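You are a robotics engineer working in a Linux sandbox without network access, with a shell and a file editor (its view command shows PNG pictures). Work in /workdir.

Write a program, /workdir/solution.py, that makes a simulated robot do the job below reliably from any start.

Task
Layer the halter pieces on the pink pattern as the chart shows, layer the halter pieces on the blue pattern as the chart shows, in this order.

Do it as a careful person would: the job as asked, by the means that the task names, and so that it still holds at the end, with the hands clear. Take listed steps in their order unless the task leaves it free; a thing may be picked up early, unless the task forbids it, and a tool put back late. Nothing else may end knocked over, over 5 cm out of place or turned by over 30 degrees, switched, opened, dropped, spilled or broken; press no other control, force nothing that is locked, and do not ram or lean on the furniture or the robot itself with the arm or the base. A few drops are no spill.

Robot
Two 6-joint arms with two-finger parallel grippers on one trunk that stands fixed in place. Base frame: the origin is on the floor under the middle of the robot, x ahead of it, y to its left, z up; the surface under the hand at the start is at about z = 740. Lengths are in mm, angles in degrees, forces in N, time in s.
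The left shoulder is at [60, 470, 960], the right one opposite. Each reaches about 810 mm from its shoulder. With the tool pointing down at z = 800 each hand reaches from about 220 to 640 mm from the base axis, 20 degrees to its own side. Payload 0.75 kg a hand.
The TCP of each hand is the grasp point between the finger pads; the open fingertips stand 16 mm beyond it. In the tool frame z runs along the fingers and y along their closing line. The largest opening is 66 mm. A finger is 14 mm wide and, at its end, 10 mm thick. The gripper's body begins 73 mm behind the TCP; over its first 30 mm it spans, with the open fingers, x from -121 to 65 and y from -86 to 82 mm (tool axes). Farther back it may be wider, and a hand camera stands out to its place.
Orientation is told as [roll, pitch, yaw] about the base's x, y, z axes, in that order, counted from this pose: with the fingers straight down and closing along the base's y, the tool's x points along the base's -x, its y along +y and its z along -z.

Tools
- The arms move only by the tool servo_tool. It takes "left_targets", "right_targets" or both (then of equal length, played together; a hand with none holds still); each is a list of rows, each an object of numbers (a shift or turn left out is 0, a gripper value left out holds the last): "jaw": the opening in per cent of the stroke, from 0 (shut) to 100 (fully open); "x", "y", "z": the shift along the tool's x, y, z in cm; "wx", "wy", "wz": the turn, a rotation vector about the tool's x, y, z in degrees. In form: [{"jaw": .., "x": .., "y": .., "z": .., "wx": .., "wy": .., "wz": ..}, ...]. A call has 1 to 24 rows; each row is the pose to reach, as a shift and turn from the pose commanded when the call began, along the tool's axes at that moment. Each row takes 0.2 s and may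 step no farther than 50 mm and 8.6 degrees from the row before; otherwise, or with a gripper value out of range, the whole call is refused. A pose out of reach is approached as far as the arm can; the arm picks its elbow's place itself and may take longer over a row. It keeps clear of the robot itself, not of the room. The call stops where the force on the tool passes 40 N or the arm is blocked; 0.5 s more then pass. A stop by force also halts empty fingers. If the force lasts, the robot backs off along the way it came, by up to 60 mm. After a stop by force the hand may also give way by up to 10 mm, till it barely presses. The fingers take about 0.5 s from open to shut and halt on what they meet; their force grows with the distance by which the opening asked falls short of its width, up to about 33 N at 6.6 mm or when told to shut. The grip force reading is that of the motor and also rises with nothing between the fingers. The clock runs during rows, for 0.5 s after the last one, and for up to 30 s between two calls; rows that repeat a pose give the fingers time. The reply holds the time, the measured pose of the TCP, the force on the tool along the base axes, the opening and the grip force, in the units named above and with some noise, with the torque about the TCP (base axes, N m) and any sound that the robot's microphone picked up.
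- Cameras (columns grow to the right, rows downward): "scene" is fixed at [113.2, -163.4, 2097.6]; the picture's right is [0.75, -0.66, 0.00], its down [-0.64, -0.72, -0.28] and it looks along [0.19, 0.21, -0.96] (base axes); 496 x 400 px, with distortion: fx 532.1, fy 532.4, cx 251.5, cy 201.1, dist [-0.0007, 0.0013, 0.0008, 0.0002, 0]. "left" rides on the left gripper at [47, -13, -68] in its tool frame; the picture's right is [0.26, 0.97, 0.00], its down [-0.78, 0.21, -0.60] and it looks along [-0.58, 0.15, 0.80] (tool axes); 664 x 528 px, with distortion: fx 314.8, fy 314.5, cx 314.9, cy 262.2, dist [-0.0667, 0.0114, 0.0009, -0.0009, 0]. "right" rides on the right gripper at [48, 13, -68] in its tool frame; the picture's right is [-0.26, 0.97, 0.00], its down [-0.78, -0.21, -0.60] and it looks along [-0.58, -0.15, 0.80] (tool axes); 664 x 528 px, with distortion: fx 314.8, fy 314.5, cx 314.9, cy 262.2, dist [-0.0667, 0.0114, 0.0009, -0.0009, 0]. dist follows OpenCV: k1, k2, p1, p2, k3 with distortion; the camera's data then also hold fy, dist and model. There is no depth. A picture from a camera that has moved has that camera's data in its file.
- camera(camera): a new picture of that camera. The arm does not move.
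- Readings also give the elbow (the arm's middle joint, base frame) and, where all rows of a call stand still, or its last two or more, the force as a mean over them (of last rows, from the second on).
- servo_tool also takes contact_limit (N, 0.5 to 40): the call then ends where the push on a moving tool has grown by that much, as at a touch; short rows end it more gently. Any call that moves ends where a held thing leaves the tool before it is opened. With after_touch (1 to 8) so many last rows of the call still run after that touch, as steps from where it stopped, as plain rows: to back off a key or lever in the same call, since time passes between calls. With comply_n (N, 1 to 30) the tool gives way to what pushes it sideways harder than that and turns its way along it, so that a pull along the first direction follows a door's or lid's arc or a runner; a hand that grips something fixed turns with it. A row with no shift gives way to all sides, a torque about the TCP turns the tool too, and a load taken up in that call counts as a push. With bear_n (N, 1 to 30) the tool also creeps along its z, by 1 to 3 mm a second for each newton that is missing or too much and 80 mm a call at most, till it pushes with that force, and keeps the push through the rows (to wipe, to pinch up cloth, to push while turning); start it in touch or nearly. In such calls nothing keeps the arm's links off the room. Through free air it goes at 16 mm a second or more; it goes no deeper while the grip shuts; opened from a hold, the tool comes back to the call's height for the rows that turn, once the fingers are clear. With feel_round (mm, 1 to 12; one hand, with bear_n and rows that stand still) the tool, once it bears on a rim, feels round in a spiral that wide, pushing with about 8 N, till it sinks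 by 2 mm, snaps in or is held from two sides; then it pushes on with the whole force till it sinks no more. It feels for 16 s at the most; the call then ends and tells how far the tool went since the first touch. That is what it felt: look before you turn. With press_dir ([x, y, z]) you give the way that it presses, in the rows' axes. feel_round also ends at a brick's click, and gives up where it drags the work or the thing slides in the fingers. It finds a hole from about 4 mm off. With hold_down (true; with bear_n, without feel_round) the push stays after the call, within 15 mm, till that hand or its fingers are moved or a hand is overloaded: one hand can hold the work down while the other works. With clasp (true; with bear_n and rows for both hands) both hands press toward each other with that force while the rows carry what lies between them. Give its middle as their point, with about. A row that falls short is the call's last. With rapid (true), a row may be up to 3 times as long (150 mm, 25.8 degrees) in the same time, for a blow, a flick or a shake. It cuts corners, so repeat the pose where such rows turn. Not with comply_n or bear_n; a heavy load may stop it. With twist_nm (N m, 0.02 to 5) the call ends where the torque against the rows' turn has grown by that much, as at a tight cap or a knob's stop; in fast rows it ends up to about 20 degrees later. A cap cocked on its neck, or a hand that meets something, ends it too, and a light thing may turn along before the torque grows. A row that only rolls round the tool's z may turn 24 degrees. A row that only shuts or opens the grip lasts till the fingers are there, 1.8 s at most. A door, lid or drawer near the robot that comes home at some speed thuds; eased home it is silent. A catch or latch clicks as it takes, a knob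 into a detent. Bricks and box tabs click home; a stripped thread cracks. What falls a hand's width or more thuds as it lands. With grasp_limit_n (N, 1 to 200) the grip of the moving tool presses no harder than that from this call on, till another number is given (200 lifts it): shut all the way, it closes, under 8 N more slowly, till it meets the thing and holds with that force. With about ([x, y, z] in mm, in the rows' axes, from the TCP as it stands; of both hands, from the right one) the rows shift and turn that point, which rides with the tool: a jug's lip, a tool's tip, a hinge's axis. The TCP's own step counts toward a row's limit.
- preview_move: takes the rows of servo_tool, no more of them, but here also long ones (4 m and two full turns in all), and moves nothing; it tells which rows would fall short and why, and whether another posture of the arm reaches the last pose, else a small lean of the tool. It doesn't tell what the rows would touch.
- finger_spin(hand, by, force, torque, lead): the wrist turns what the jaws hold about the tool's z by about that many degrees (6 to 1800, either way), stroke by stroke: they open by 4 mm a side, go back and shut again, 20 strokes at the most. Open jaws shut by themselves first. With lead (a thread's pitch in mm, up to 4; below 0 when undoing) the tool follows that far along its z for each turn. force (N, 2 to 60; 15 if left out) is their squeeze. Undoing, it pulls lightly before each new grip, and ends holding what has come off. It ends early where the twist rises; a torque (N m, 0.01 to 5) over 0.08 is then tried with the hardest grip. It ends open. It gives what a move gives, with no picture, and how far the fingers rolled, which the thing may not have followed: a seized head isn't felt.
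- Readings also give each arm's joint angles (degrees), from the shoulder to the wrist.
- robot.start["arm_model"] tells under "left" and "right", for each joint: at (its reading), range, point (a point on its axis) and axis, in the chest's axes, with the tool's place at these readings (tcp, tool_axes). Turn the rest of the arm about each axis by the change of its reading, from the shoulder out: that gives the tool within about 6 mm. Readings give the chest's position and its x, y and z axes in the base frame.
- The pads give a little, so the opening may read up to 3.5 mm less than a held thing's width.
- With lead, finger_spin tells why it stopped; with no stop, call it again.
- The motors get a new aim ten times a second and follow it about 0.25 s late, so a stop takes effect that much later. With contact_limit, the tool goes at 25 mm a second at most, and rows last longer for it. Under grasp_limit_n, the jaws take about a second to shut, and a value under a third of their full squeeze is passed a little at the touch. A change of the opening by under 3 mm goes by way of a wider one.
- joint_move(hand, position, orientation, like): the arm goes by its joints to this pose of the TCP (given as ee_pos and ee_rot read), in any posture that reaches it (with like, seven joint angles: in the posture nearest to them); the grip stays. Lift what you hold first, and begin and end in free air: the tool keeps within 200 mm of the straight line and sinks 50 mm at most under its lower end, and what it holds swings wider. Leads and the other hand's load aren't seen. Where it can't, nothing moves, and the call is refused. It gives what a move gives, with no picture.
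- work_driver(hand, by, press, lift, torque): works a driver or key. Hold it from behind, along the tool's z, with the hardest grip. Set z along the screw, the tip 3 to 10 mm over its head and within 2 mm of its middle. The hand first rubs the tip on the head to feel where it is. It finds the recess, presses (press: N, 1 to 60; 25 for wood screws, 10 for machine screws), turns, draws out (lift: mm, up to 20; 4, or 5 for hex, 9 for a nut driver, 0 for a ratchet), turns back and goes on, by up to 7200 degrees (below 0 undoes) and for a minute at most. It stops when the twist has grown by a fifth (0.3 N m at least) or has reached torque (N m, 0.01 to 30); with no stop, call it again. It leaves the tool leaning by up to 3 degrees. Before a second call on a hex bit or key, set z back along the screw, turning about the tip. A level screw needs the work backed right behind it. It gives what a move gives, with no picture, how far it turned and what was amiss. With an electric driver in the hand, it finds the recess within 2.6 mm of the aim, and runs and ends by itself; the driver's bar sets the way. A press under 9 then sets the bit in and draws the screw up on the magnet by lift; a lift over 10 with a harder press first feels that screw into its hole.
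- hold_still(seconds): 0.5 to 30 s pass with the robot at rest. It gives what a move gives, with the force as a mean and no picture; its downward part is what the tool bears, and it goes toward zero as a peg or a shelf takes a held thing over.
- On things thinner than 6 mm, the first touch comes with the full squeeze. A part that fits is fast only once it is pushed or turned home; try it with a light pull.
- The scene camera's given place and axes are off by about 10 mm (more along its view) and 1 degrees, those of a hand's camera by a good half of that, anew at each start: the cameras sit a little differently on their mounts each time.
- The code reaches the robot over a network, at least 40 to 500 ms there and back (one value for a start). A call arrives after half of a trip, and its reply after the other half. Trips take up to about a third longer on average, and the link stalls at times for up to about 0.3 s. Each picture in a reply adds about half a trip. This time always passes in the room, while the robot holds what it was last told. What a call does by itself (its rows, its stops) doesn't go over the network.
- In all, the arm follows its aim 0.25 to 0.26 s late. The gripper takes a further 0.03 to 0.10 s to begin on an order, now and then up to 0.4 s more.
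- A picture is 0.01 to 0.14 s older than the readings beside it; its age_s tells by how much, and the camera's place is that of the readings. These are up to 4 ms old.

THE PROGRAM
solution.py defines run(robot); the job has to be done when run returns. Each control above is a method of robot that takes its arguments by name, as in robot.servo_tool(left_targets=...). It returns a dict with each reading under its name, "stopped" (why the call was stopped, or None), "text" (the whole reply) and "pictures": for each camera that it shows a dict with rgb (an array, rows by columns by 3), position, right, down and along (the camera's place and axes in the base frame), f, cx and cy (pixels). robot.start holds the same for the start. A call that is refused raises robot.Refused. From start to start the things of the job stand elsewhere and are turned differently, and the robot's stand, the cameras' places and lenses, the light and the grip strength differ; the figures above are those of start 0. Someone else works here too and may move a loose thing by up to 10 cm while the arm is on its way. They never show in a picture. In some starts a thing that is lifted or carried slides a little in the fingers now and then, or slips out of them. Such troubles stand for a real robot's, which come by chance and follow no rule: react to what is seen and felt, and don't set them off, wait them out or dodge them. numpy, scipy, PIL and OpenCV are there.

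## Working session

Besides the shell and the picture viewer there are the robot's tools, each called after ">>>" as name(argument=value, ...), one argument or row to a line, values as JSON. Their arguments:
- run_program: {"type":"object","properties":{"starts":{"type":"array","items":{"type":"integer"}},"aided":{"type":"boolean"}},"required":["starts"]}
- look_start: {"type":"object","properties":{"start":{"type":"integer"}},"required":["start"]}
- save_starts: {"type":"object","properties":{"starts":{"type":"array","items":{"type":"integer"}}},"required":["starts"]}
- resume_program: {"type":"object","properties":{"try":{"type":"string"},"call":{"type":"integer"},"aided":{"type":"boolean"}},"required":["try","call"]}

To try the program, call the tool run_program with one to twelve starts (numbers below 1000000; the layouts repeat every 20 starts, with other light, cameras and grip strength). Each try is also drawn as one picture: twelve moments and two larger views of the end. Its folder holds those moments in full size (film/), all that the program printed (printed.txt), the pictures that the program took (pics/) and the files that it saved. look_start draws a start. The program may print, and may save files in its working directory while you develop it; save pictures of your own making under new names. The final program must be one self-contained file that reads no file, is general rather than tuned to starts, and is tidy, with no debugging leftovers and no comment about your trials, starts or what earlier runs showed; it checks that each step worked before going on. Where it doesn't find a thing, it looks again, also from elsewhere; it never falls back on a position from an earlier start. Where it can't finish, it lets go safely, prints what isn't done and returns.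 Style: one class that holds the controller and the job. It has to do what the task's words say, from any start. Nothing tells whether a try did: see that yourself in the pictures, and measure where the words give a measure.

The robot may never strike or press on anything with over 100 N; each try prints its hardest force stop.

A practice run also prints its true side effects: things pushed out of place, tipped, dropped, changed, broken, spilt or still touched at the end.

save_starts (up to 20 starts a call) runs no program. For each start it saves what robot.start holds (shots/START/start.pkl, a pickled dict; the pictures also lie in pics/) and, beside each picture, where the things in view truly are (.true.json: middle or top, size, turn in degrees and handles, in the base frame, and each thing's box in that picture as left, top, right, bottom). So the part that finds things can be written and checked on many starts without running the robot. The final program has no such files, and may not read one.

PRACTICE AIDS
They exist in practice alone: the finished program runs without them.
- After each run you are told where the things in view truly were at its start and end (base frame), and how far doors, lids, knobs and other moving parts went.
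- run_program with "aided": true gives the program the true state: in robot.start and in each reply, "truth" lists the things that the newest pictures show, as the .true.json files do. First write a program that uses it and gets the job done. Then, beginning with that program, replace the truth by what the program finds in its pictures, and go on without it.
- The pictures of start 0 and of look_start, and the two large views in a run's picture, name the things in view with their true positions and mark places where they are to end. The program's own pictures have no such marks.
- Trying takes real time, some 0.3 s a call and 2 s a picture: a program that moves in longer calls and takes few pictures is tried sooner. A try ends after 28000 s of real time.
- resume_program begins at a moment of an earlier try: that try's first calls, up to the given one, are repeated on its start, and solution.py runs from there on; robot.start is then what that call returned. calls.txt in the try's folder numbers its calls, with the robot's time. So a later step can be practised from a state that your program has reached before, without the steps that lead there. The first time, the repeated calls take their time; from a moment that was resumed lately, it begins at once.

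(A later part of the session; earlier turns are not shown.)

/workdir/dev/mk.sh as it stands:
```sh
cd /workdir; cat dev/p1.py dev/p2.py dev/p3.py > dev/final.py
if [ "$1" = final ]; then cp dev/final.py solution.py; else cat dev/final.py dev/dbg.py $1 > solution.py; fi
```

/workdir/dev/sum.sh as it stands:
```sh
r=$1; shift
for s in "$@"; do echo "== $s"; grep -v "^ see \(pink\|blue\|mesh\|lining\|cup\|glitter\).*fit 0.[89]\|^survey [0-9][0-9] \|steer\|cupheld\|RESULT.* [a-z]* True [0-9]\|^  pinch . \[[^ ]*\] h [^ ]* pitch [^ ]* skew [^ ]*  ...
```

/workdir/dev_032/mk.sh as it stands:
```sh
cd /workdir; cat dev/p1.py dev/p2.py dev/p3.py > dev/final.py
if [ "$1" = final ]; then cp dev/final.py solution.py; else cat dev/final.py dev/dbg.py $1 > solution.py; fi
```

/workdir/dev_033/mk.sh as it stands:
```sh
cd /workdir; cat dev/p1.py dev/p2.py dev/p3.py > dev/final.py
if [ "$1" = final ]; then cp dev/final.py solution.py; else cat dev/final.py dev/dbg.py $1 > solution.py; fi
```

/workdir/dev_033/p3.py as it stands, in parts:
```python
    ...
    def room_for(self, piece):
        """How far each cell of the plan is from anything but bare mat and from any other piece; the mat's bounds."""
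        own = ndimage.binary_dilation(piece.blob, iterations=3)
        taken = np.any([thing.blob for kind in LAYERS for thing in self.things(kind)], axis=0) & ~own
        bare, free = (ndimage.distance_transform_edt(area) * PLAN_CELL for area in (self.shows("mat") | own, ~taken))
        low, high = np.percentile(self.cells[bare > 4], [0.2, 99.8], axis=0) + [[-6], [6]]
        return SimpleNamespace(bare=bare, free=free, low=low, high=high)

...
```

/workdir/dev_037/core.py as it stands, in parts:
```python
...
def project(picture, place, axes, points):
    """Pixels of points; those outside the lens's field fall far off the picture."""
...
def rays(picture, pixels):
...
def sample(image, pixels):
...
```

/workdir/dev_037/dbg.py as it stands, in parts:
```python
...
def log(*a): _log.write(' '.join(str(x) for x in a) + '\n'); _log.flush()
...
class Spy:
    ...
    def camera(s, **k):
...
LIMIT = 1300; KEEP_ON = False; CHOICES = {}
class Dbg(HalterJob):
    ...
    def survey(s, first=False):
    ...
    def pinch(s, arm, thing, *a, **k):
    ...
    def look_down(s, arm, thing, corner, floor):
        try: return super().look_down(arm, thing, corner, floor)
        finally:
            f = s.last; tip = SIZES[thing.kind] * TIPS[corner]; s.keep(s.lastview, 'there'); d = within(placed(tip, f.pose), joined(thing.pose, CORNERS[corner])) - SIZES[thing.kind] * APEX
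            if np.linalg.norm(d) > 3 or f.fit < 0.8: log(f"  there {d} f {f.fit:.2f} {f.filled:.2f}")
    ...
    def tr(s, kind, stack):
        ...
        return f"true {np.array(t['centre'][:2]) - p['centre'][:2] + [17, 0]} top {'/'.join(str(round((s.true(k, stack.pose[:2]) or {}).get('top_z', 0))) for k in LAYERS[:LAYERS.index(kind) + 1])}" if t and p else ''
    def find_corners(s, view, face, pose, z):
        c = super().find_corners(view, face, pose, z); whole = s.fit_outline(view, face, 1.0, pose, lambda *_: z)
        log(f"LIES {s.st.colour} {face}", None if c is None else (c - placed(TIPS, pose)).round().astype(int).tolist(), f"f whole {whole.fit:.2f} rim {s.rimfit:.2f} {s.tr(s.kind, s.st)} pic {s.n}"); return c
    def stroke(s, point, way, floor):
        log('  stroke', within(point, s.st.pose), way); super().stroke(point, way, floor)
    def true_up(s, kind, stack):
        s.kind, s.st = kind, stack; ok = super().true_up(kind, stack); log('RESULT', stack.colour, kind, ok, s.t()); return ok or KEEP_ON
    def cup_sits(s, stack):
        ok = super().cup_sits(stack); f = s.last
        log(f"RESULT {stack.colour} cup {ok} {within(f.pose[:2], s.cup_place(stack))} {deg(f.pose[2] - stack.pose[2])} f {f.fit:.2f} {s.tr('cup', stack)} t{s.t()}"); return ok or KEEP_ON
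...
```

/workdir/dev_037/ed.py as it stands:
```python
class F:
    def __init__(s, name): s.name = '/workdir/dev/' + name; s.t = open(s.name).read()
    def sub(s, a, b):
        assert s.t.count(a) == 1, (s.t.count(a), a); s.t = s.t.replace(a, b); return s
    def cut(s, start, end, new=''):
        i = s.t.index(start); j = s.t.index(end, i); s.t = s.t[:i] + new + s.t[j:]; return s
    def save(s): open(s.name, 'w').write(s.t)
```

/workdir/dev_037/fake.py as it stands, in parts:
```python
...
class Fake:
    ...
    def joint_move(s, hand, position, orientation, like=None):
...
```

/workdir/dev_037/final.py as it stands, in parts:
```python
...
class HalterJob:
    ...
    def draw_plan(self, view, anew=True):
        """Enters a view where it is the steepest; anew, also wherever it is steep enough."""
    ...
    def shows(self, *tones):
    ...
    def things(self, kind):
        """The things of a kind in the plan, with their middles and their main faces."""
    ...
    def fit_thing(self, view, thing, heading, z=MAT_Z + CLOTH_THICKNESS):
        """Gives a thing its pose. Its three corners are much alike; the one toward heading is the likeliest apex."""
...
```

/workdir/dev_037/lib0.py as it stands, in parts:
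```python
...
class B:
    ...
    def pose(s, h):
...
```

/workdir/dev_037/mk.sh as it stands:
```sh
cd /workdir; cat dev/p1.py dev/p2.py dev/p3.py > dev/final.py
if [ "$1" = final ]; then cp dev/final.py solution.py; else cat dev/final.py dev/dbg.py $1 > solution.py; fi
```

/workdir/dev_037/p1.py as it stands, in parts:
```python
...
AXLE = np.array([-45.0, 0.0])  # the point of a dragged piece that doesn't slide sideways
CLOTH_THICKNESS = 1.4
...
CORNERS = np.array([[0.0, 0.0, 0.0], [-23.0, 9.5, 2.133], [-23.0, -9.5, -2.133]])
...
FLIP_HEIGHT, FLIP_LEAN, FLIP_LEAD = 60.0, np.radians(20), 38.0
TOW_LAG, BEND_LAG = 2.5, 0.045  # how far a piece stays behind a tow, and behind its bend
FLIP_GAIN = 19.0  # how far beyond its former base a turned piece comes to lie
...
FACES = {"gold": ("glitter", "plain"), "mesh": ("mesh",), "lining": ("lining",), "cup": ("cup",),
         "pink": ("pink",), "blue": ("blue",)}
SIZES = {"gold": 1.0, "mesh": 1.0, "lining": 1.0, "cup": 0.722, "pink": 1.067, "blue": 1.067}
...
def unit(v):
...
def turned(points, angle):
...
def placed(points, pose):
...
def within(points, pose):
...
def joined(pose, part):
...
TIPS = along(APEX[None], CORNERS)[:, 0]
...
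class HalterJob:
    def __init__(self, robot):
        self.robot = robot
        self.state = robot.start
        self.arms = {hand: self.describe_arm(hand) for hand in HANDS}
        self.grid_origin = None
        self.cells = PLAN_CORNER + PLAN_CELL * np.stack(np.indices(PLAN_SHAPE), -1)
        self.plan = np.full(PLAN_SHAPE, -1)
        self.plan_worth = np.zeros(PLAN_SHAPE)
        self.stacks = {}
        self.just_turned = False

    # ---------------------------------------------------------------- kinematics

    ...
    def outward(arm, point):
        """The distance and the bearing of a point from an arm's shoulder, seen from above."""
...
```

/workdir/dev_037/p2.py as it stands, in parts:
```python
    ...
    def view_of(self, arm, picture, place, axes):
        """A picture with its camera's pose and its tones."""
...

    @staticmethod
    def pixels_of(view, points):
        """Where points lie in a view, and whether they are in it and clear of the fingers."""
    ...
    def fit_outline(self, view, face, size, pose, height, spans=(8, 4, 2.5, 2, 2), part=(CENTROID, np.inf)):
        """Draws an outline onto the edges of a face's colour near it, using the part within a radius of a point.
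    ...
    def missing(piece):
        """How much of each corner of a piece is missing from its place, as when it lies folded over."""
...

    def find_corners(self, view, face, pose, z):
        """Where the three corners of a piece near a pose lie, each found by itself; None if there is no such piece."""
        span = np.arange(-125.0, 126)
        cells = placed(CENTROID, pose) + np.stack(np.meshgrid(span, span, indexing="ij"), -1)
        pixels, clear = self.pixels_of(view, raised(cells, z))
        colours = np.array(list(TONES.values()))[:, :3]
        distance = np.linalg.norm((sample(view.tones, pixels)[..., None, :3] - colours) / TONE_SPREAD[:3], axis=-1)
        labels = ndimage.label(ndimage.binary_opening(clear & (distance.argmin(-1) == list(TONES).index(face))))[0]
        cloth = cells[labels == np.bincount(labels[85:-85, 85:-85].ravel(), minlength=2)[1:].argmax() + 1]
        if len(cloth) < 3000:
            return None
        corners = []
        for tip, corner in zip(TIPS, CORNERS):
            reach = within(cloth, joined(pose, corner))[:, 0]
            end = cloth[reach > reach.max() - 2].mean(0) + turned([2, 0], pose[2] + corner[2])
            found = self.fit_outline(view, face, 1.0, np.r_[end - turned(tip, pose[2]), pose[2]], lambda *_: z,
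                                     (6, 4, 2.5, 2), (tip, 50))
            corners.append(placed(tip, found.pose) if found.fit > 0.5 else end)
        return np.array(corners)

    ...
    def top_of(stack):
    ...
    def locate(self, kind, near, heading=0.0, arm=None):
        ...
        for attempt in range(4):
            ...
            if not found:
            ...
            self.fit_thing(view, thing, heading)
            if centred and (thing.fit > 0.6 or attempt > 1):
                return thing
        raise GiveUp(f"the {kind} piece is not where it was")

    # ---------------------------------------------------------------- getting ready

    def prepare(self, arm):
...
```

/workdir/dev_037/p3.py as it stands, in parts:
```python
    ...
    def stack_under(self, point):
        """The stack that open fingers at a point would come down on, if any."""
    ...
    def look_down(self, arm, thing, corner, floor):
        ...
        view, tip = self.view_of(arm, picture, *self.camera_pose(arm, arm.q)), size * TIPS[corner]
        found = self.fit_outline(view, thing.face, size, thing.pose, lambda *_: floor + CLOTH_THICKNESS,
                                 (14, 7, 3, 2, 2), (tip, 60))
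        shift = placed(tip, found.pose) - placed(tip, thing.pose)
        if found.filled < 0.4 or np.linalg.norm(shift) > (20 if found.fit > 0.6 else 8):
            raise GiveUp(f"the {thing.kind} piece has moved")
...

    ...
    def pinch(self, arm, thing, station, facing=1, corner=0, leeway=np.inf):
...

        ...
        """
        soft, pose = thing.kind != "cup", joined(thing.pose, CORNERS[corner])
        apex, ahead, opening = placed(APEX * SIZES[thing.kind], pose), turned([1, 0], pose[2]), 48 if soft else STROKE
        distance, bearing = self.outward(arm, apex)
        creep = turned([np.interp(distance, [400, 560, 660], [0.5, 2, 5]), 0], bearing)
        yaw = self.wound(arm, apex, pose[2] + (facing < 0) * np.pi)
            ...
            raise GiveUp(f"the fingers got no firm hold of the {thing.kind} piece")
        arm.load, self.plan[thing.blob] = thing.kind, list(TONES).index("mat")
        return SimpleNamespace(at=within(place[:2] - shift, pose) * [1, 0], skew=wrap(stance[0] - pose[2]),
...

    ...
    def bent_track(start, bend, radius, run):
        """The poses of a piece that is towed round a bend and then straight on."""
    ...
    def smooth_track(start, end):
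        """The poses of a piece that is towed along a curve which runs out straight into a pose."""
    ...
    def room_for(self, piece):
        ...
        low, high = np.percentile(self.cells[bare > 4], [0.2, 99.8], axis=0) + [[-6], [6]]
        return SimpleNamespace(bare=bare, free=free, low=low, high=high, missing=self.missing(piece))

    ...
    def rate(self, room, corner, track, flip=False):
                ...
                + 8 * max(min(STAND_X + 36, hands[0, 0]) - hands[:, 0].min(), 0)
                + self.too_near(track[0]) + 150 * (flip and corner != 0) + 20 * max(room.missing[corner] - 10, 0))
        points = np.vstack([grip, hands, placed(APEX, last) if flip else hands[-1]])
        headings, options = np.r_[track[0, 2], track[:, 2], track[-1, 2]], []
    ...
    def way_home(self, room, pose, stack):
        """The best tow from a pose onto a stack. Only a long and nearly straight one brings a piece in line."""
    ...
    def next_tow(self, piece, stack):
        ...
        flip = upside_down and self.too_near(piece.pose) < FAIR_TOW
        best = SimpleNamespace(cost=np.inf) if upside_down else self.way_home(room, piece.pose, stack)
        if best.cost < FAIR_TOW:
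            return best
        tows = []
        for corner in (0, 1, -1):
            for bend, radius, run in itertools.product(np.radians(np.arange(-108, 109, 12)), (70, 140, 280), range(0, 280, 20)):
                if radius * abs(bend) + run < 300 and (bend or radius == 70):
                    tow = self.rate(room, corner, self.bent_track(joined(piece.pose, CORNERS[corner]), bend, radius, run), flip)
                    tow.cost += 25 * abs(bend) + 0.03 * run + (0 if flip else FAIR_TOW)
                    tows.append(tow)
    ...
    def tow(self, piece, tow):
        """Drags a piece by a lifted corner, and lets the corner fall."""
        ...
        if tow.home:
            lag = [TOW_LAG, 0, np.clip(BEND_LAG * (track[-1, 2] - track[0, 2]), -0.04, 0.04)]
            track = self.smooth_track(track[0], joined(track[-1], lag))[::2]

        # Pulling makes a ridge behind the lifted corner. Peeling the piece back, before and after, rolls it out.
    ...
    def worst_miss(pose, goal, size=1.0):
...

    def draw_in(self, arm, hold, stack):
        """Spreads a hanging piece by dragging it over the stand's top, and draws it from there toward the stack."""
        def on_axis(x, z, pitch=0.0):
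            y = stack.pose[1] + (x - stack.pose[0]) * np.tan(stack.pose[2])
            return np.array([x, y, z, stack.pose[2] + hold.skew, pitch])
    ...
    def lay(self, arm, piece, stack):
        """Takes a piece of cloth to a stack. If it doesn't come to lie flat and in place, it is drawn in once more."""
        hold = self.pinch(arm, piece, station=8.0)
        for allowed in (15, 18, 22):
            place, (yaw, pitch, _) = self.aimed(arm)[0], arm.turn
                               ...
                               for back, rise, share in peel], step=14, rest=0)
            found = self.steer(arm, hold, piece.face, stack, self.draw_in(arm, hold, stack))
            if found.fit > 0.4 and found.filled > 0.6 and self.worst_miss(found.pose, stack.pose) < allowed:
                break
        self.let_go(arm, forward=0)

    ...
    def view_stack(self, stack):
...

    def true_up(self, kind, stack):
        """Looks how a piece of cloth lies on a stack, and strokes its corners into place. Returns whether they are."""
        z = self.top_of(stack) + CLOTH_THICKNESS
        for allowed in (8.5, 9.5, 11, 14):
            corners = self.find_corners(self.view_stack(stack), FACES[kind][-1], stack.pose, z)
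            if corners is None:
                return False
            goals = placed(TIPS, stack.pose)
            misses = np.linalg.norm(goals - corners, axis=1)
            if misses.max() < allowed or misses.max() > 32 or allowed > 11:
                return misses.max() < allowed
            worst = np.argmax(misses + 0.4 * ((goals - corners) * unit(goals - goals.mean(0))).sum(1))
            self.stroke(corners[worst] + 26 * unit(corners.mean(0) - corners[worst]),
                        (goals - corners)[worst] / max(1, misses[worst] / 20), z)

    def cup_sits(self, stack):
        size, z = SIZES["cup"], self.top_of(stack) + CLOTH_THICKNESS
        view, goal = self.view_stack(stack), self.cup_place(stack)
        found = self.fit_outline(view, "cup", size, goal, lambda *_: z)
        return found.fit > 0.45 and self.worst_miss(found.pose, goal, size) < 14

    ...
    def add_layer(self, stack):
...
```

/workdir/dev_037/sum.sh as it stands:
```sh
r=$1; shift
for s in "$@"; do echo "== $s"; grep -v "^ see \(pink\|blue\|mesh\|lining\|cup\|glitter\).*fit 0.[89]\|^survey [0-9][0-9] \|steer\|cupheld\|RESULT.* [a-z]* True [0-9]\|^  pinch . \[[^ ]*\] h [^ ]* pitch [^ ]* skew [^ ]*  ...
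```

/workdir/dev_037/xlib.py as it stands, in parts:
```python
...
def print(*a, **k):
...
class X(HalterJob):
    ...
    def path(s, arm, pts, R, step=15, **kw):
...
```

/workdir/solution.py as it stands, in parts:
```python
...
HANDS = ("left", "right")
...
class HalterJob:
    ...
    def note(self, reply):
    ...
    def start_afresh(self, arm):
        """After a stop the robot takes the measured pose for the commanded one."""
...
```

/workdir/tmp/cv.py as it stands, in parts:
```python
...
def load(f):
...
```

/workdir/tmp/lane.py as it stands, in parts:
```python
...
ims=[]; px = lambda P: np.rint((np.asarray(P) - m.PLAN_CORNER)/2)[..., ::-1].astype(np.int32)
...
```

```bash
cd /workdir/dev && cat > /tmp/e.py <<'E'
import sys; sys.path.insert(0,'/workdir/dev')
from ed import F
f=F('p1.py')
f.sub("TOW_LAG, BEND_LAG = 2.5, 0.045  # how far a piece stays behind a tow, and behind its bend",
      "TOW_LAG, TOW_SKEW = 1.2, np.radians(2.5)  # how far a piece towed by a base corner stays behind, and hangs askew")
f.sub("        self.just_turned = False\n", "        self.just_turned = False\n        self.failed_grips = []\n")
f.save()
f=F('p2.py')
f.sub('''"""Where the three corners of a piece near a pose lie, each found by itself; None if there is no such piece."""''',
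      '''"""Fits each of the three corners of a piece near a pose by itself; None if there is no such piece."""''')
f.cut("            found = self.fit_outline(view, face, 1.0, np.r_[end", "    @staticmethod\n    def top_of", '''            guess = np.r_[end - turned(tip, pose[2]), pose[2]]
            found = self.fit_outline(view, face, 1.0, guess, lambda *_: z, (6, 4, 2.5, 2), (tip, 50))
            corners.append(SimpleNamespace(pose=found.pose if found.fit > 0.5 else guess, fit=found.fit))
        return corners

''')
f.sub('''            if centred and (thing.fit > 0.6 or attempt > 1):
                return thing
''','''            if centred and (thing.fit > 0.6 or attempt > 1):
                rumpled = thing.fit < 0.7 and SIZES[kind] == 1
                z = self.top_of(self.stack_under(near)) + CLOTH_THICKNESS
                thing.corners = rumpled and self.find_corners(view, thing.face, thing.pose, z) or [thing] * 3
                return thing
''')
f.save()
f=F('p3.py')
f.sub('''        found = self.fit_outline(view, thing.face, size, thing.pose, lambda *_: floor + CLOTH_THICKNESS,
                                 (14, 7, 3, 2, 2), (tip, 60))
        shift = placed(tip, found.pose) - placed(tip, thing.pose)
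''','''        pose = thing.corners[corner].pose
        found = self.fit_outline(view, thing.face, size, pose, lambda *_: floor + CLOTH_THICKNESS, (14, 7, 3, 2, 2), (tip, 60))
        shift = placed(tip, found.pose) - placed(tip, pose)
''')
f.sub('''soft, pose = thing.kind != "cup", joined(thing.pose, CORNERS[corner])''','''soft, pose = thing.kind != "cup", joined(thing.corners[corner].pose, CORNERS[corner])''')
f.sub('''        distance, bearing = self.outward(arm, apex)
''','''        self.failed_grips.append(apex)
        distance, bearing = self.outward(arm, apex)
''')
f.sub('''        arm.load, self.plan[thing.blob] =''','''        self.failed_grips.clear()
        arm.load, self.plan[thing.blob] =''')
f.sub('''return SimpleNamespace(bare=bare, free=free, low=low, high=high, missing=self.missing(piece))''',
      '''return SimpleNamespace(bare=bare, free=free, low=low, high=high)''')
f.sub('''+ 150 * (flip and corner != 0) + 20 * max(room.missing[corner] - 10, 0))''',
      '''+ 150 * (flip and corner != 0)
                + 400 * sum(np.linalg.norm(grip - point) < 25 for point in self.failed_grips))''')
f.sub('''        best = SimpleNamespace(cost=np.inf) if upside_down else self.way_home(room, piece.pose, stack)
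''','''        ready = not upside_down and min(corner.fit for corner in piece.corners[1:]) > 0.55
        best = self.way_home(room, piece.pose, stack) if ready else SimpleNamespace(cost=np.inf)
''')
f.sub('''        for corner in (0, 1, -1):
            for bend''','''        for corner in (0, 1, -1):
            start, doubt = joined(piece.corners[corner].pose, CORNERS[corner]), max(0.65 - piece.corners[corner].fit, 0)
            for bend''')
f.sub('''self.bent_track(joined(piece.pose, CORNERS[corner]), bend, radius, run), flip)
                    tow.cost += 25 * abs(bend) + 0.03 * run + (0''','''self.bent_track(start, bend, radius, run), flip)
                    tow.cost += 25 * abs(bend) + 0.03 * run + 1500 * doubt + (0''')
f.sub('''            lag = [TOW_LAG, 0, np.clip(BEND_LAG * (track[-1, 2] - track[0, 2]), -0.04, 0.04)]
            track = self.smooth_track(track[0], joined(track[-1], lag))[::2]
''','''            track = self.smooth_track(track[0], joined(track[-1], [TOW_LAG, 0, TOW_SKEW * tow.corner]))[::2]
''')
f.sub('''    def draw_in(self, arm, hold, stack):''','''    def draw_in(self, arm, hold, stack, aside):''')
f.sub('''            y = stack.pose[1] + (x''','''            y = stack.pose[1] + aside + (x''')
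f.sub('''        hold = self.pinch(arm, piece, station=8.0)
        for allowed in (15, 18, 22):''','''        hold, aside = self.pinch(arm, piece, station=8.0), 0.0
        for allowed in (10, 12, 16, 22):''')
f.sub('''self.draw_in(arm, hold, stack))
            if found.fit > 0.4 and found.filled > 0.6 and self.worst_miss(found.pose, stack.pose) < allowed:
                break
''','''self.draw_in(arm, hold, stack, aside))
            if found.fit > 0.4 and found.filled > 0.6:
                if self.worst_miss(found.pose, stack.pose) < allowed:
                    break
                aside -= np.clip(within(placed(AXLE, found.pose), stack.pose)[1], -15, 15)
''')
f.cut("    def true_up(self","    def cup_sits",'''    def true_up(self, kind, stack):
        """Looks how a piece of cloth lies on a stack, and strokes its corners into place. Returns whether they are.

        A stroke takes the cloth beneath along, so on other cloth it makes up for only a part of the miss.
        """
        z, face, spared = self.top_of(stack) + CLOTH_THICKNESS, FACES[kind][-1], 4 if stack.layers else 0
        for allowed in (8.5 + spared / 2, 9.5 + spared / 2, 11, 14):
            view = self.view_stack(stack)
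            found = self.find_corners(view, face, stack.pose, z)
            if found is None or max(self.fit_outline(view, face, 1.0, corner.pose, lambda *_: z).fit for corner in found) < 0.35:
                return False
            corners, goals = np.array([placed(tip, corner.pose) for tip, corner in zip(TIPS, found)]), placed(TIPS, stack.pose)
            misses = np.linalg.norm(goals - corners, axis=1)
            if misses.max() < allowed or misses.max() > 32 or allowed == 14:
                return misses.max() < allowed
            worst = np.argmax(misses + 0.4 * ((goals - corners) * unit(goals - goals.mean(0))).sum(1))
            self.stroke(corners[worst] + 26 * unit(corners.mean(0) - corners[worst]),
                        unit((goals - corners)[worst]) * min(misses[worst] - spared, 20), z)

''')
f.save()
f=F('dbg.py')
f.cut("    def find_corners(s","    def stroke(s",'''    def find_corners(s, view, face, pose, z):
        c = super().find_corners(view, face, pose, z)
        pts = None if c is None else (np.array([placed(t, k.pose) for t, k in zip(TIPS, c)]) - placed(TIPS, pose)).round().astype(int).tolist()
        if not s.truing: log('  corners', pts, c and [round(k.fit, 2) for k in c]); return c
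        whole = max(s.fit_outline(view, face, 1.0, k.pose, lambda *_: z).fit for k in c) if c else 0
        log(f"LIES {s.st.colour} {face}", pts, f"f whole {whole:.2f} rim {s.rimfit:.2f} {s.tr(s.kind, s.st)} pic {s.n}"); return c
    truing = False
''')
f.sub("s.kind, s.st = kind, stack; ok = super().true_up(kind, stack);","s.kind, s.st, s.truing = kind, stack, True; ok = super().true_up(kind, stack); s.truing = False;")
f.sub("joined(thing.pose, CORNERS[corner])","joined(thing.corners[corner].pose, CORNERS[corner])")
f.save()
E
python /tmp/e.py && cd /workdir && sh dev/mk.sh && cat > tmp/flat.py <<'E'
# whole fit & corner fits of all the "stack" views of true_up in earlier runs
import sys, glob, pickle, re; sys.path[:0]=['/workdir/dev']
import numpy as np, cv2, final as m
from types import SimpleNamespace as S
np.set_printoptions(precision=2, suppress=True); good=[]
for d in sys.argv[1:]:
    st = int(d.split('start')[1]) % 20
    j = m.HalterJob(S(start=pickle.load(open(f'/workdir/shots/{st}/start.pkl','rb'))))
    for line in open(d+'/log.txt'):
        g = re.match(r'LIES (\w+) (\w+) (.*\]\]).*whole ([\d.]+).*pic (\d+)', line)
        if not g: continue
        f = glob.glob(d+f'/x_{int(g[5]):03d}_stack*.pkl')[0]
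        k = pickle.load(open(f,'rb')); arm = j.arms[k['hand']]; arm.expected[21:] = k['shift']
        pic = dict(k['pic'], rgb=cv2.imread(f[:-4]+'.png')[:, :, ::-1].copy()); v = j.view_of(arm, pic, k['place'], k['axes'])
        stack = S(**k['stacks'][g[1]]); z = j.top_of(stack) + 1.4
        c = j.find_corners(v, g[2], stack.pose, z)
        if c is None: continue
        w = max(j.fit_outline(v, g[2], 1.0, x.pose, lambda *_: z).fit for x in c)
        if w < 0.6: print(f[5:-4], g[2], g[3].replace('], [','|'), f'whole {w:.2f}', np.array([x.fit for x in c]))
        else: good.append(w)
print(len(good), np.percentile(good,[0,10,50]))
E
OMP_NUM_THREADS=1 python tmp/flat.py runs/037_start* runs/033_start* runs/032_start*
```

```text
037_start40/x_044_stack_right plain [[-4, 3|-4, -3|6, 4]] whole 0.52 [0.98 0.98 0.83]
037_start42/x_048_stack_right plain [[-4, 4|4, -10|16, -2]] whole 0.38 [0.95 0.42 0.39]
037_start42/x_049_stack_right plain [[-13, -2|-4, -10|-3, 15]] whole 0.34 [0.91 0.43 0.51]
037_start42/x_050_stack_right plain [[-11, -2|-2, -13|1, 9]] whole 0.31 [0.89 0.38 0.62]
037_start42/x_051_stack_right plain [[-12, 5|0, 3|-4, 23]] whole 0.36 [0.75 0.56 0.58]
033_start22/x_060_stack_right lining [[-186, -74|-71, -84|-75, -53]] whole 0.22 [0.1  0.45 0.15]
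033_start23/x_043_stack_right plain [[-41, 57|43, 29|-3, 105]] whole 0.22 [0.36 0.36 0.42]
033_start23/x_046_stack_right plain [[-38, 55|53, 35|4, 107]] whole 0.21 [0.27 0.28 0.48]
033_start23/x_049_stack_right plain [[-39, 55|53, 45|4, 109]] whole 0.17 [0.23 0.44 0.48]
033_start23/x_052_stack_right plain [[-43, 54|47, 32|0, 104]] whole 0.21 [0.24 0.22 0.51]
033_start26/x_042_stack_right plain [[-6, -5|7, 0|-2, 10]] whole 0.37 [0.44 0.98 0.12]
033_start26/x_043_stack_right plain [[-6, -5|7, 0|-8, 15]] whole 0.38 [0.45 0.96 0.1 ]
033_start26/x_044_stack_right plain [[0, -7|9, -7|-7, 15]] whole 0.49 [0.83 0.68 0.43]
033_start26/x_045_stack_right plain [[6, -11|11, -20|-1, 8]] whole 0.47 [0.96 0.4  0.55]
033_start26/x_046_stack_right plain [[0, 1|7, -3|-5, 26]] whole 0.46 [0.97 0.42 0.3 ]
033_start26/x_056_stack_right plain [[-1, -8|8, 0|-8, 12]] whole 0.55 [0.96 0.6  0.46]
033_start26/x_058_stack_right plain [[-68, 122|38, 54|5, 70]] whole 0.18 [0.33 0.55 0.13]
033_start26/x_061_stack_right plain [[-69, 121|37, 52|-11, 75]] whole 0.08 [0.19 0.36 0.12]
033_start26/x_064_stack_right plain [[-69, 121|37, 53|-12, 76]] whole 0.12 [0.24 0.42 0.15]
033_start35/x_065_stack_right plain [[-60, 38|5, -6|10, -6]] whole 0.47 [0.39 0.99 0.56]
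033_start35/x_070_stack_right plain [[-62, 38|5, -6|11, -6]] whole 0.47 [0.53 0.99 0.55]
033_start35/x_075_stack_right plain [[-62, 38|5, -6|11, -6]] whole 0.47 [0.63 0.99 0.54]
032_start6/x_016_stack_left plain [[-1, 0|3, 1|13, 8]] whole 0.48 [0.97 0.97 0.5 ]
141 [0.62 0.69 0.78]
```

```bash
cd /workdir && sed -i 's/else: good.append(w)/else: good.append((g[2]=="plain", w, min(x.fit for x in c), np.mean([x.fit for x in c])))/; s/^print(len(good).*/good=np.array(good); print(np.sort(good[good[:,0]==1][:,2])[:12], np.sort(good[good[:,0]==1][:,3])[:12], np.sort(good[good[:,0]==0][:,2])[:12])/' tmp/flat.py && OMP_NUM_THREADS=1 python tmp/flat.py runs/037_start* runs/033_start* runs/032_start* | tail -3; python - <<'E'
import pickle
s=pickle.load(open('/workdir/shots/2/start.pkl','rb')); print(s['arm_model']); print([k for k in s])
d=pickle.load(open('/workdir/runs/037_start42/x_048_stack_right.pkl','rb')); print(d['stacks'])
E
```

```text
033_start35/x_075_stack_right plain [[-62, 38|5, -6|11, -6]] whole 0.47 [0.63 0.99 0.54]
032_start6/x_016_stack_left plain [[-1, 0|3, 1|13, 8]] whole 0.48 [0.97 0.97 0.5 ]
[0.76 0.82 0.83 0.85 0.9  0.9  0.9  0.9  0.9  0.9  0.9  0.91] [0.9  0.93 0.93 0.94 0.94 0.94 0.94 0.94 0.95 0.95 0.95 0.95] [0.3  0.52 0.55 0.68 0.69 0.7  0.71 0.72 0.73 0.75 0.75 0.75]
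{'left': {'at': [38.65, -0.53, 0.0, 85.97, 0.16, 95.18, 38.55], 'range': [[-175.0, 175.0], [-104.0, 70.0], [0.0, 0.0], [2.0, 178.0], [-175.0, 175.0], [-105.0, 126.0], [-175.0, 175.0]], 'point': [[60.0, 470.0, -48.0], [60.0, 470.0, 0.0], [60.0, 470.0, 0.0], [104.3, 434.6, 300.5], [260.0, 310.0, 316.4], [337.9, 247.8, 324.4], [336.8, 248.2, 219.7]], 'axis': [[0.0, 0.0, -1.0], [0.6246, 0.7809, 0.0], [0.0, 0.0, 0.0], [0.6246, 0.7809, 0.0], [-0.7785, 0.6226, -0.0795], [0.6248, 0.7808, -0.0028], [0.0102, -0.0045, 0.9999]], 'slides': [False, False, False, False, False, False, False], 'tcp': [335.9, 248.7, 124.7], 'tool_axes': [[-1.0, 0.0012, 0.0094], [0.0013, 1.0, 0.0045], [-0.0094, 0.0045, -0.9999]]}, 'right': {'at': [57.36, 42.75, 0.0, 44.61, 0.03, 93.51, 57.27], 'range': [[-175.0, 175.0], [-104.0, 70.0], [0.0, 0.0], [2.0, 178.0], [-175.0, 175.0], [-105.0, 126.0], [-175.0, 175.0]], 'point': [[60.0, -470.0, -48.1], [60.0, -470.0, 0.0], [60.0, -470.0, 0.0], [193.4, -261.7, 179.9], [301.2, -93.5, 189.1], [355.1, -9.3, 193.6], [354.2, -10.7, 88.9]], 'axis': [[0.0, 0.0, 1.0], [-0.8421, 0.5394, 0.0], [0.0, 0.0, 0.0], [-0.8421, 0.5394, 0.0], [0.5388, 0.8412, 0.0459], [-0.8421, 0.5394, 0.0005], [-0.0087, -0.0125, -0.9999]], 'slides': [False, False, False, False, False, False, False], 'tcp': [353.4, -11.8, -6.1], 'tool_axes': [[-1.0, -0.0008, 0.0079], [-0.0009, 0.9999, -0.0125], [-0.0079, -0.0125, -0.9999]]}}
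['stopped', 'text', 'time_s', 'left_ee_pos', 'left_ee_rot', 'left_wrist_force', 'left_ft_torque', 'left_opening', 'left_grasp_force', 'left_joint angles', 'left_elbow', 'right_ee_pos', 'right_ee_rot', 'right_wrist_force', 'right_ft_torque', 'right_opening', 'right_grasp_force', 'right_joint angles', 'right_elbow', 'chest position', 'chest axes', 'pictures', 'arm_model']
{'pink': {'colour': 'pink', 'pose': array([3.11749669e+02, 2.91058279e+02, 4.30690369e-04]), 'layers': 4}, 'blue': {'colour': 'blue', 'pose': array([ 3.11886934e+02, -5.49142717e+01, -1.24354640e-03]), 'layers': 0}}
```

>>> save_starts(
  starts=[42],
)

```text
shots/42: start.pkl, pics/000_scene.true.json, pics/000_right.true.json, pics/000_left.true.json
```

```bash
cd /workdir && cat > /tmp/e.py <<'E'
import sys; sys.path.insert(0,'/workdir/dev')
from ed import F
f=F('p3.py')
f.sub('''            view = self.view_stack(stack)
            found = self.find_corners(view, face, stack.pose, z)
            if found is None or max(self.fit_outline(view, face, 1.0, corner.pose, lambda *_: z).fit for corner in found) < 0.35:
                return False
''','''            found = self.find_corners(self.view_stack(stack), face, stack.pose, z)
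            if found is None or (kind == "gold" and min(corner.fit for corner in found) < 0.62):
                return False
''')
f.save()
f=F('dbg.py')
f.sub('''f"f whole {whole:.2f} rim''','''f"f whole {whole:.2f} {c and min(k.fit for k in c) or 0:.2f} rim''')
f.save()
E
python /tmp/e.py; cat > dev/res.py <<'E'
# res.py pkl [layers to add]: builds solution.py for a resume from the stacks in that picture's file
import sys, pickle, os, re
f=sys.argv[1]; st=int(re.search(r'start(\d+)', f)[1]); n=int(sys.argv[2]) if len(sys.argv)>2 else 1
p=f'/workdir/shots/{st}/start.pkl'; s=pickle.load(open(p if os.path.exists(p) else f'/workdir/shots/{st%20}/start.pkl','rb'))
stacks={k:(v['pose'].tolist(), v['layers']) for k,v in pickle.load(open(f,'rb'))['stacks'].items()}
open('/workdir/dev/r.py','w').write(f'''
MODEL = {s['arm_model']}
STACKS = {stacks}
class Ex(Dbg):
    def run(s):
        s.note(s.state)
        for a in s.arms.values(): s.start_afresh(a)
        s.survey(first=True)
        for c, (p, n) in STACKS.items(): s.stacks[c] = SimpleNamespace(colour=c, pose=np.array(p), layers=n)
        for _ in range({n}): s.add_layer([k for k in s.stacks.values() if k.layers < 4][0])
def run(robot):
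    global LIMIT
    try:
        st = robot.hold_still(seconds=0.5); LIMIT = st['time_s'] + 480
        for h in sorted(HANDS, key=lambda h: st[h + '_ee_pos'][2]):
            robot.joint_move(hand=h, position=[350, 400 if h == 'left' else -400, 1000], orientation=[0, 0, 0], like=[0, 0, 0, 90, 0, 90, 0])
        st = dict(robot.hold_still(seconds=1)); st['pictures'] = {{h: robot.camera(camera=h)['pictures'][h] for h in HANDS}}; st['arm_model'] = MODEL
        spy = Spy(robot); spy.start = st
        Ex(spy).run()
    except TimeoutError: pass
    except Exception: log(traceback.format_exc()[-500:])
''')
os.system('sh /workdir/dev/mk.sh dev/r.py')
E
python dev/res.py runs/037_start42/x_048_stack_right.pkl; tail -22 solution.py | cut -c1-150; grep -n "choice(" dev/p?.py
```

```text
    except Exception: log(traceback.format_exc()[-900:])

MODEL = {'left': {'at': [13.63, 0.81, 0.0, 99.79, 0.13, 80.08, 13.48], 'range': [[-175.0, 175.0], [-104.0, 70.0], [0.0, 0.0], [2.0, 178.0], [-175.0, 1
STACKS = {'pink': ([311.749669271348, 291.0582786621395, 0.0004306903687010255], 4), 'blue': ([311.88693388229615, -54.914271738515254, -0.00124354640
class Ex(Dbg):
    def run(s):
        s.note(s.state)
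        for a in s.arms.values(): s.start_afresh(a)
        s.survey(first=True)
        for c, (p, n) in STACKS.items(): s.stacks[c] = SimpleNamespace(colour=c, pose=np.array(p), layers=n)
        for _ in range(1): s.add_layer([k for k in s.stacks.values() if k.layers < 4][0])
def run(robot):
    global LIMIT
    try:
        st = robot.hold_still(seconds=0.5); LIMIT = st['time_s'] + 480
        for h in sorted(HANDS, key=lambda h: st[h + '_ee_pos'][2]):
            robot.joint_move(hand=h, position=[350, 400 if h == 'left' else -400, 1000], orientation=[0, 0, 0], like=[0, 0, 0, 90, 0, 90, 0])
        st = dict(robot.hold_still(seconds=1)); st['pictures'] = {h: robot.camera(camera=h)['pictures'][h] for h in HANDS}; st['arm_model'] = MODEL
        spy = Spy(robot); spy.start = st
        Ex(spy).run()
    except TimeoutError: pass
    except Exception: log(traceback.format_exc()[-500:])
```

>>> resume_program(
  try="037_start42",
  call=331,
)

```text
start 42: the program ran to its end; ended at 667 s after 94 calls; force stops 6, the hardest at 40 N; side effects: none; picture: runs/039_start42/film.png
truly, at the start (base frame, mm): gold piece middle [330.0, 466.0, 750.0]; gold piece middle [505.0, 120.0, 750.0]; mesh piece middle [471.0, 293.0, 750.0]; mesh piece middle [294.0, -226.0, 750.0]; lining piece middle [295.0, 120.0, 750.0]; lining piece middle [471.0, -53.0, 750.0]; triangle cup middle [476.0, 466.0, 763.0]; triangle cup middle [476.0, -226.0, 763.0]; pink pattern middle [312.0, 293.0, 751.0], turned -90.0 degrees; blue pattern middle [312.0, -53.0, 751.0], turned -90.0 degrees; green work board middle [400.0, 120.0, 744.0], turned -90.0 degrees
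truly, at the end (base frame, mm): gold piece middle [302.0, 294.0, 755.0]; gold piece middle [297.0, -53.0, 755.0]; mesh piece middle [291.0, 296.0, 758.0]; mesh piece middle [295.0, -226.0, 750.0]; lining piece middle [293.0, 286.0, 760.0]; lining piece middle [471.0, -53.0, 750.0]; triangle cup middle [293.0, 291.0, 776.0]; triangle cup middle [476.0, -226.0, 763.0]; pink pattern middle [312.0, 293.0, 751.0], turned -90.0 degrees; blue pattern middle [312.0, -53.0, 751.0], turned -90.0 degrees; green work board middle [400.0, 120.0, 744.0], turned -90.0 degrees; chart middle [729.0, -34.0, 873.0], turned -85.0 degrees
```

```bash
cd /workdir; ls -la --time-style=full-iso runs/039_start42 | awk '{print $7,$9}' | sort | sed -n '2,4p;$p'; ls -la --time-style=full-iso solution.py; sh dev/sum.sh 039 42;  python dev/top.py tmp/a.png 4 340 150 runs/039_start42/x_*.png
```

```text
00:00:00.000000000 calls.txt
00:00:00.000000000 film.png
03:16:25.555878039 ..
03:55:54.839959695 .
-rw-r--r-- 1 agent agent 87660 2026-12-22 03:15:34.883876293 +0000 solution.py
== 42
survey 569 [8, 7] [array([0., 0.]), array([0., 0.])] gold1 mesh2 lini1 cup1 pink0 blue1
 tow flip l 0 facing -1 bend -24.0
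 see plain l [442.2 141. ] -22.0 fit 0.97 t613 pic 5
 tow home l -1 facing 1 bend 21.9
LIES blue plain 0, -6|6, 2|0, 6 0.62 0.86 pic 8
```

View /workdir/tmp/a.png

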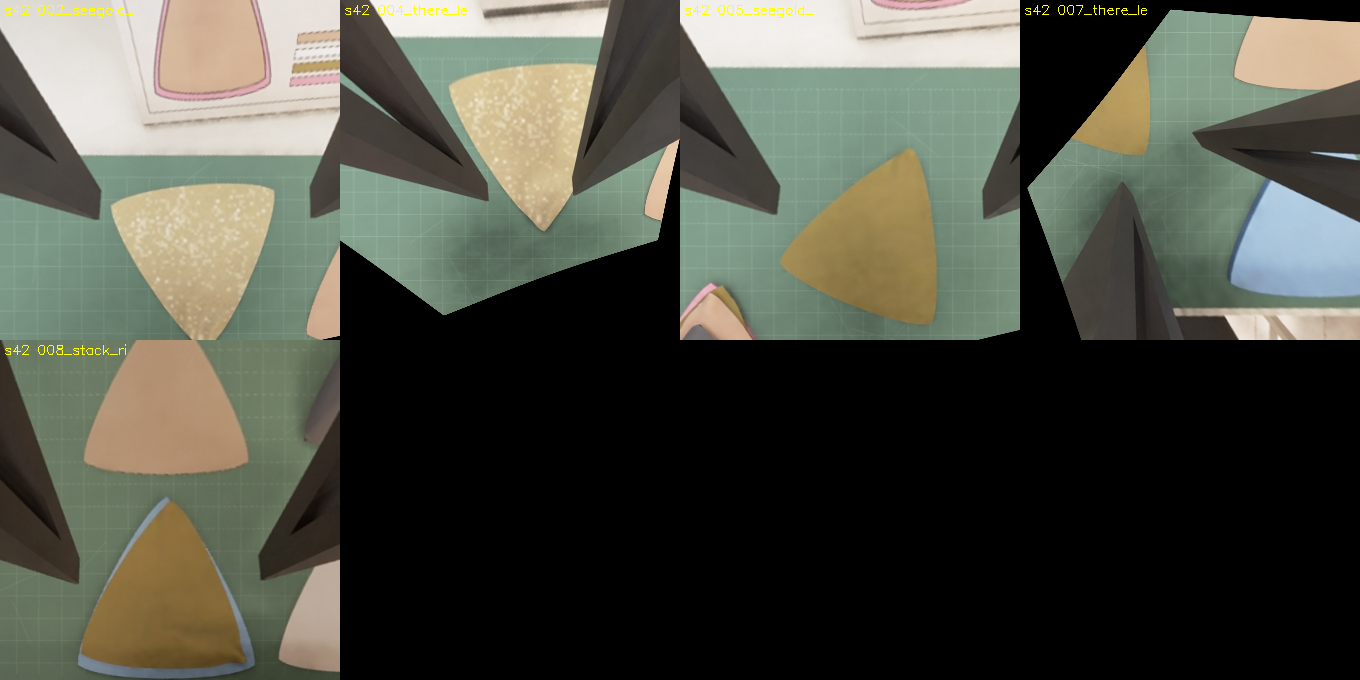

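```bash
cd /workdir && sh dev/mk.sh && cat > tmp/rump.py <<'E'
import sys, glob, pickle, re, time; sys.path[:0]=['/workdir/dev']
import numpy as np, cv2, final as m
from types import SimpleNamespace as S
np.set_printoptions(precision=2, suppress=True); ims=[]
for d in sys.argv[1:]:
    st = int(d.split('start')[1]) % 20
    j = m.HalterJob(S(start=pickle.load(open(f'/workdir/shots/{st}/start.pkl','rb')))); last=None
    for line in open(d+'/log.txt'):
        g = re.match(r' see (plain|glitter).*fit (0\.[0-6]\d).*pic (\d+)', line)
        if not g: continue
        f = glob.glob(d+f'/x_{int(g[3]):03d}_see*.pkl')[0]
        k = pickle.load(open(f,'rb')); arm = j.arms[k['hand']]; arm.expected[21:] = k['shift']
        pic = dict(k['pic'], rgb=cv2.imread(f[:-4]+'.png')[:, :, ::-1].copy()); v = j.view_of(arm, pic, k['place'], k['axes'])
        j.plan[:] = -1; j.plan_worth[:] = 0; j.draw_plan(v)
        ray = v.axes @ m.rays(pic, [[332, 230]])[0]; c = (v.place + ray * (750 - v.place[2]) / ray[2])[:2]
        ts = j.things('gold')
        if not ts: continue
        t = min(ts, key=lambda t: np.linalg.norm(t.middle - c))
        if last is not None and np.linalg.norm(t.middle-last)<4: continue
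        last=t.middle; j.fit_thing(v, t, 0.0); cs = j.find_corners(v, t.face, t.pose, 750.4)
        size, span = 230, 110; gg=np.linspace(span,-span,size)
        P=np.r_[t.middle,751]+gg[:,None,None]*np.array([1.,0,0])+gg[None,:,None]*np.array([0,1.,0])
        im=m.sample(pic['rgb'][:,:,::-1].copy(),m.project(pic,v.place,v.axes,P)); im=(255*(im/255.)**0.8).astype(np.uint8)
        px=lambda p: np.rint((span-(p-t.middle))[...,::-1]*size/2/span).astype(np.int32)
        cv2.polylines(im,[px(m.placed(m.OUTLINE,t.pose))],True,(255,0,0),1)
        for i,(tip,cn) in enumerate(zip(m.TIPS,cs or [])): cv2.putText(im,str(i),tuple(px(m.placed(tip,cn.pose))+[-4,4]),0,0.45,(0,0,255),1)
        other='glitter' if t.face=='plain' else 'plain'
        gl=m.ndimage.binary_opening(j.shows(other)&t.blob, iterations=1).sum()*4
        for n,txt in enumerate((f"{f[6:8]}/{d.split('start')[1]}/{g[3]} f{t.fit:.2f} gl{gl} a{t.share:.2f}", f"{j.missing(t)} "+' '.join(f'{x.fit*100:.0f}' for x in cs or []))): cv2.putText(im,txt,(2,12+n*212),0,0.42,(0,255,255),1)
        ims.append(im)
cols=8
while len(ims)%cols: ims.append(ims[0]*0)
cv2.imwrite('tmp/a.png',np.vstack([np.hstack(ims[i:i+cols]) for i in range(0,len(ims),cols)])); print(len(ims))
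E
OMP_NUM_THREADS=1 python tmp/rump.py runs/03[2-7]_start*
```

```text
16
```

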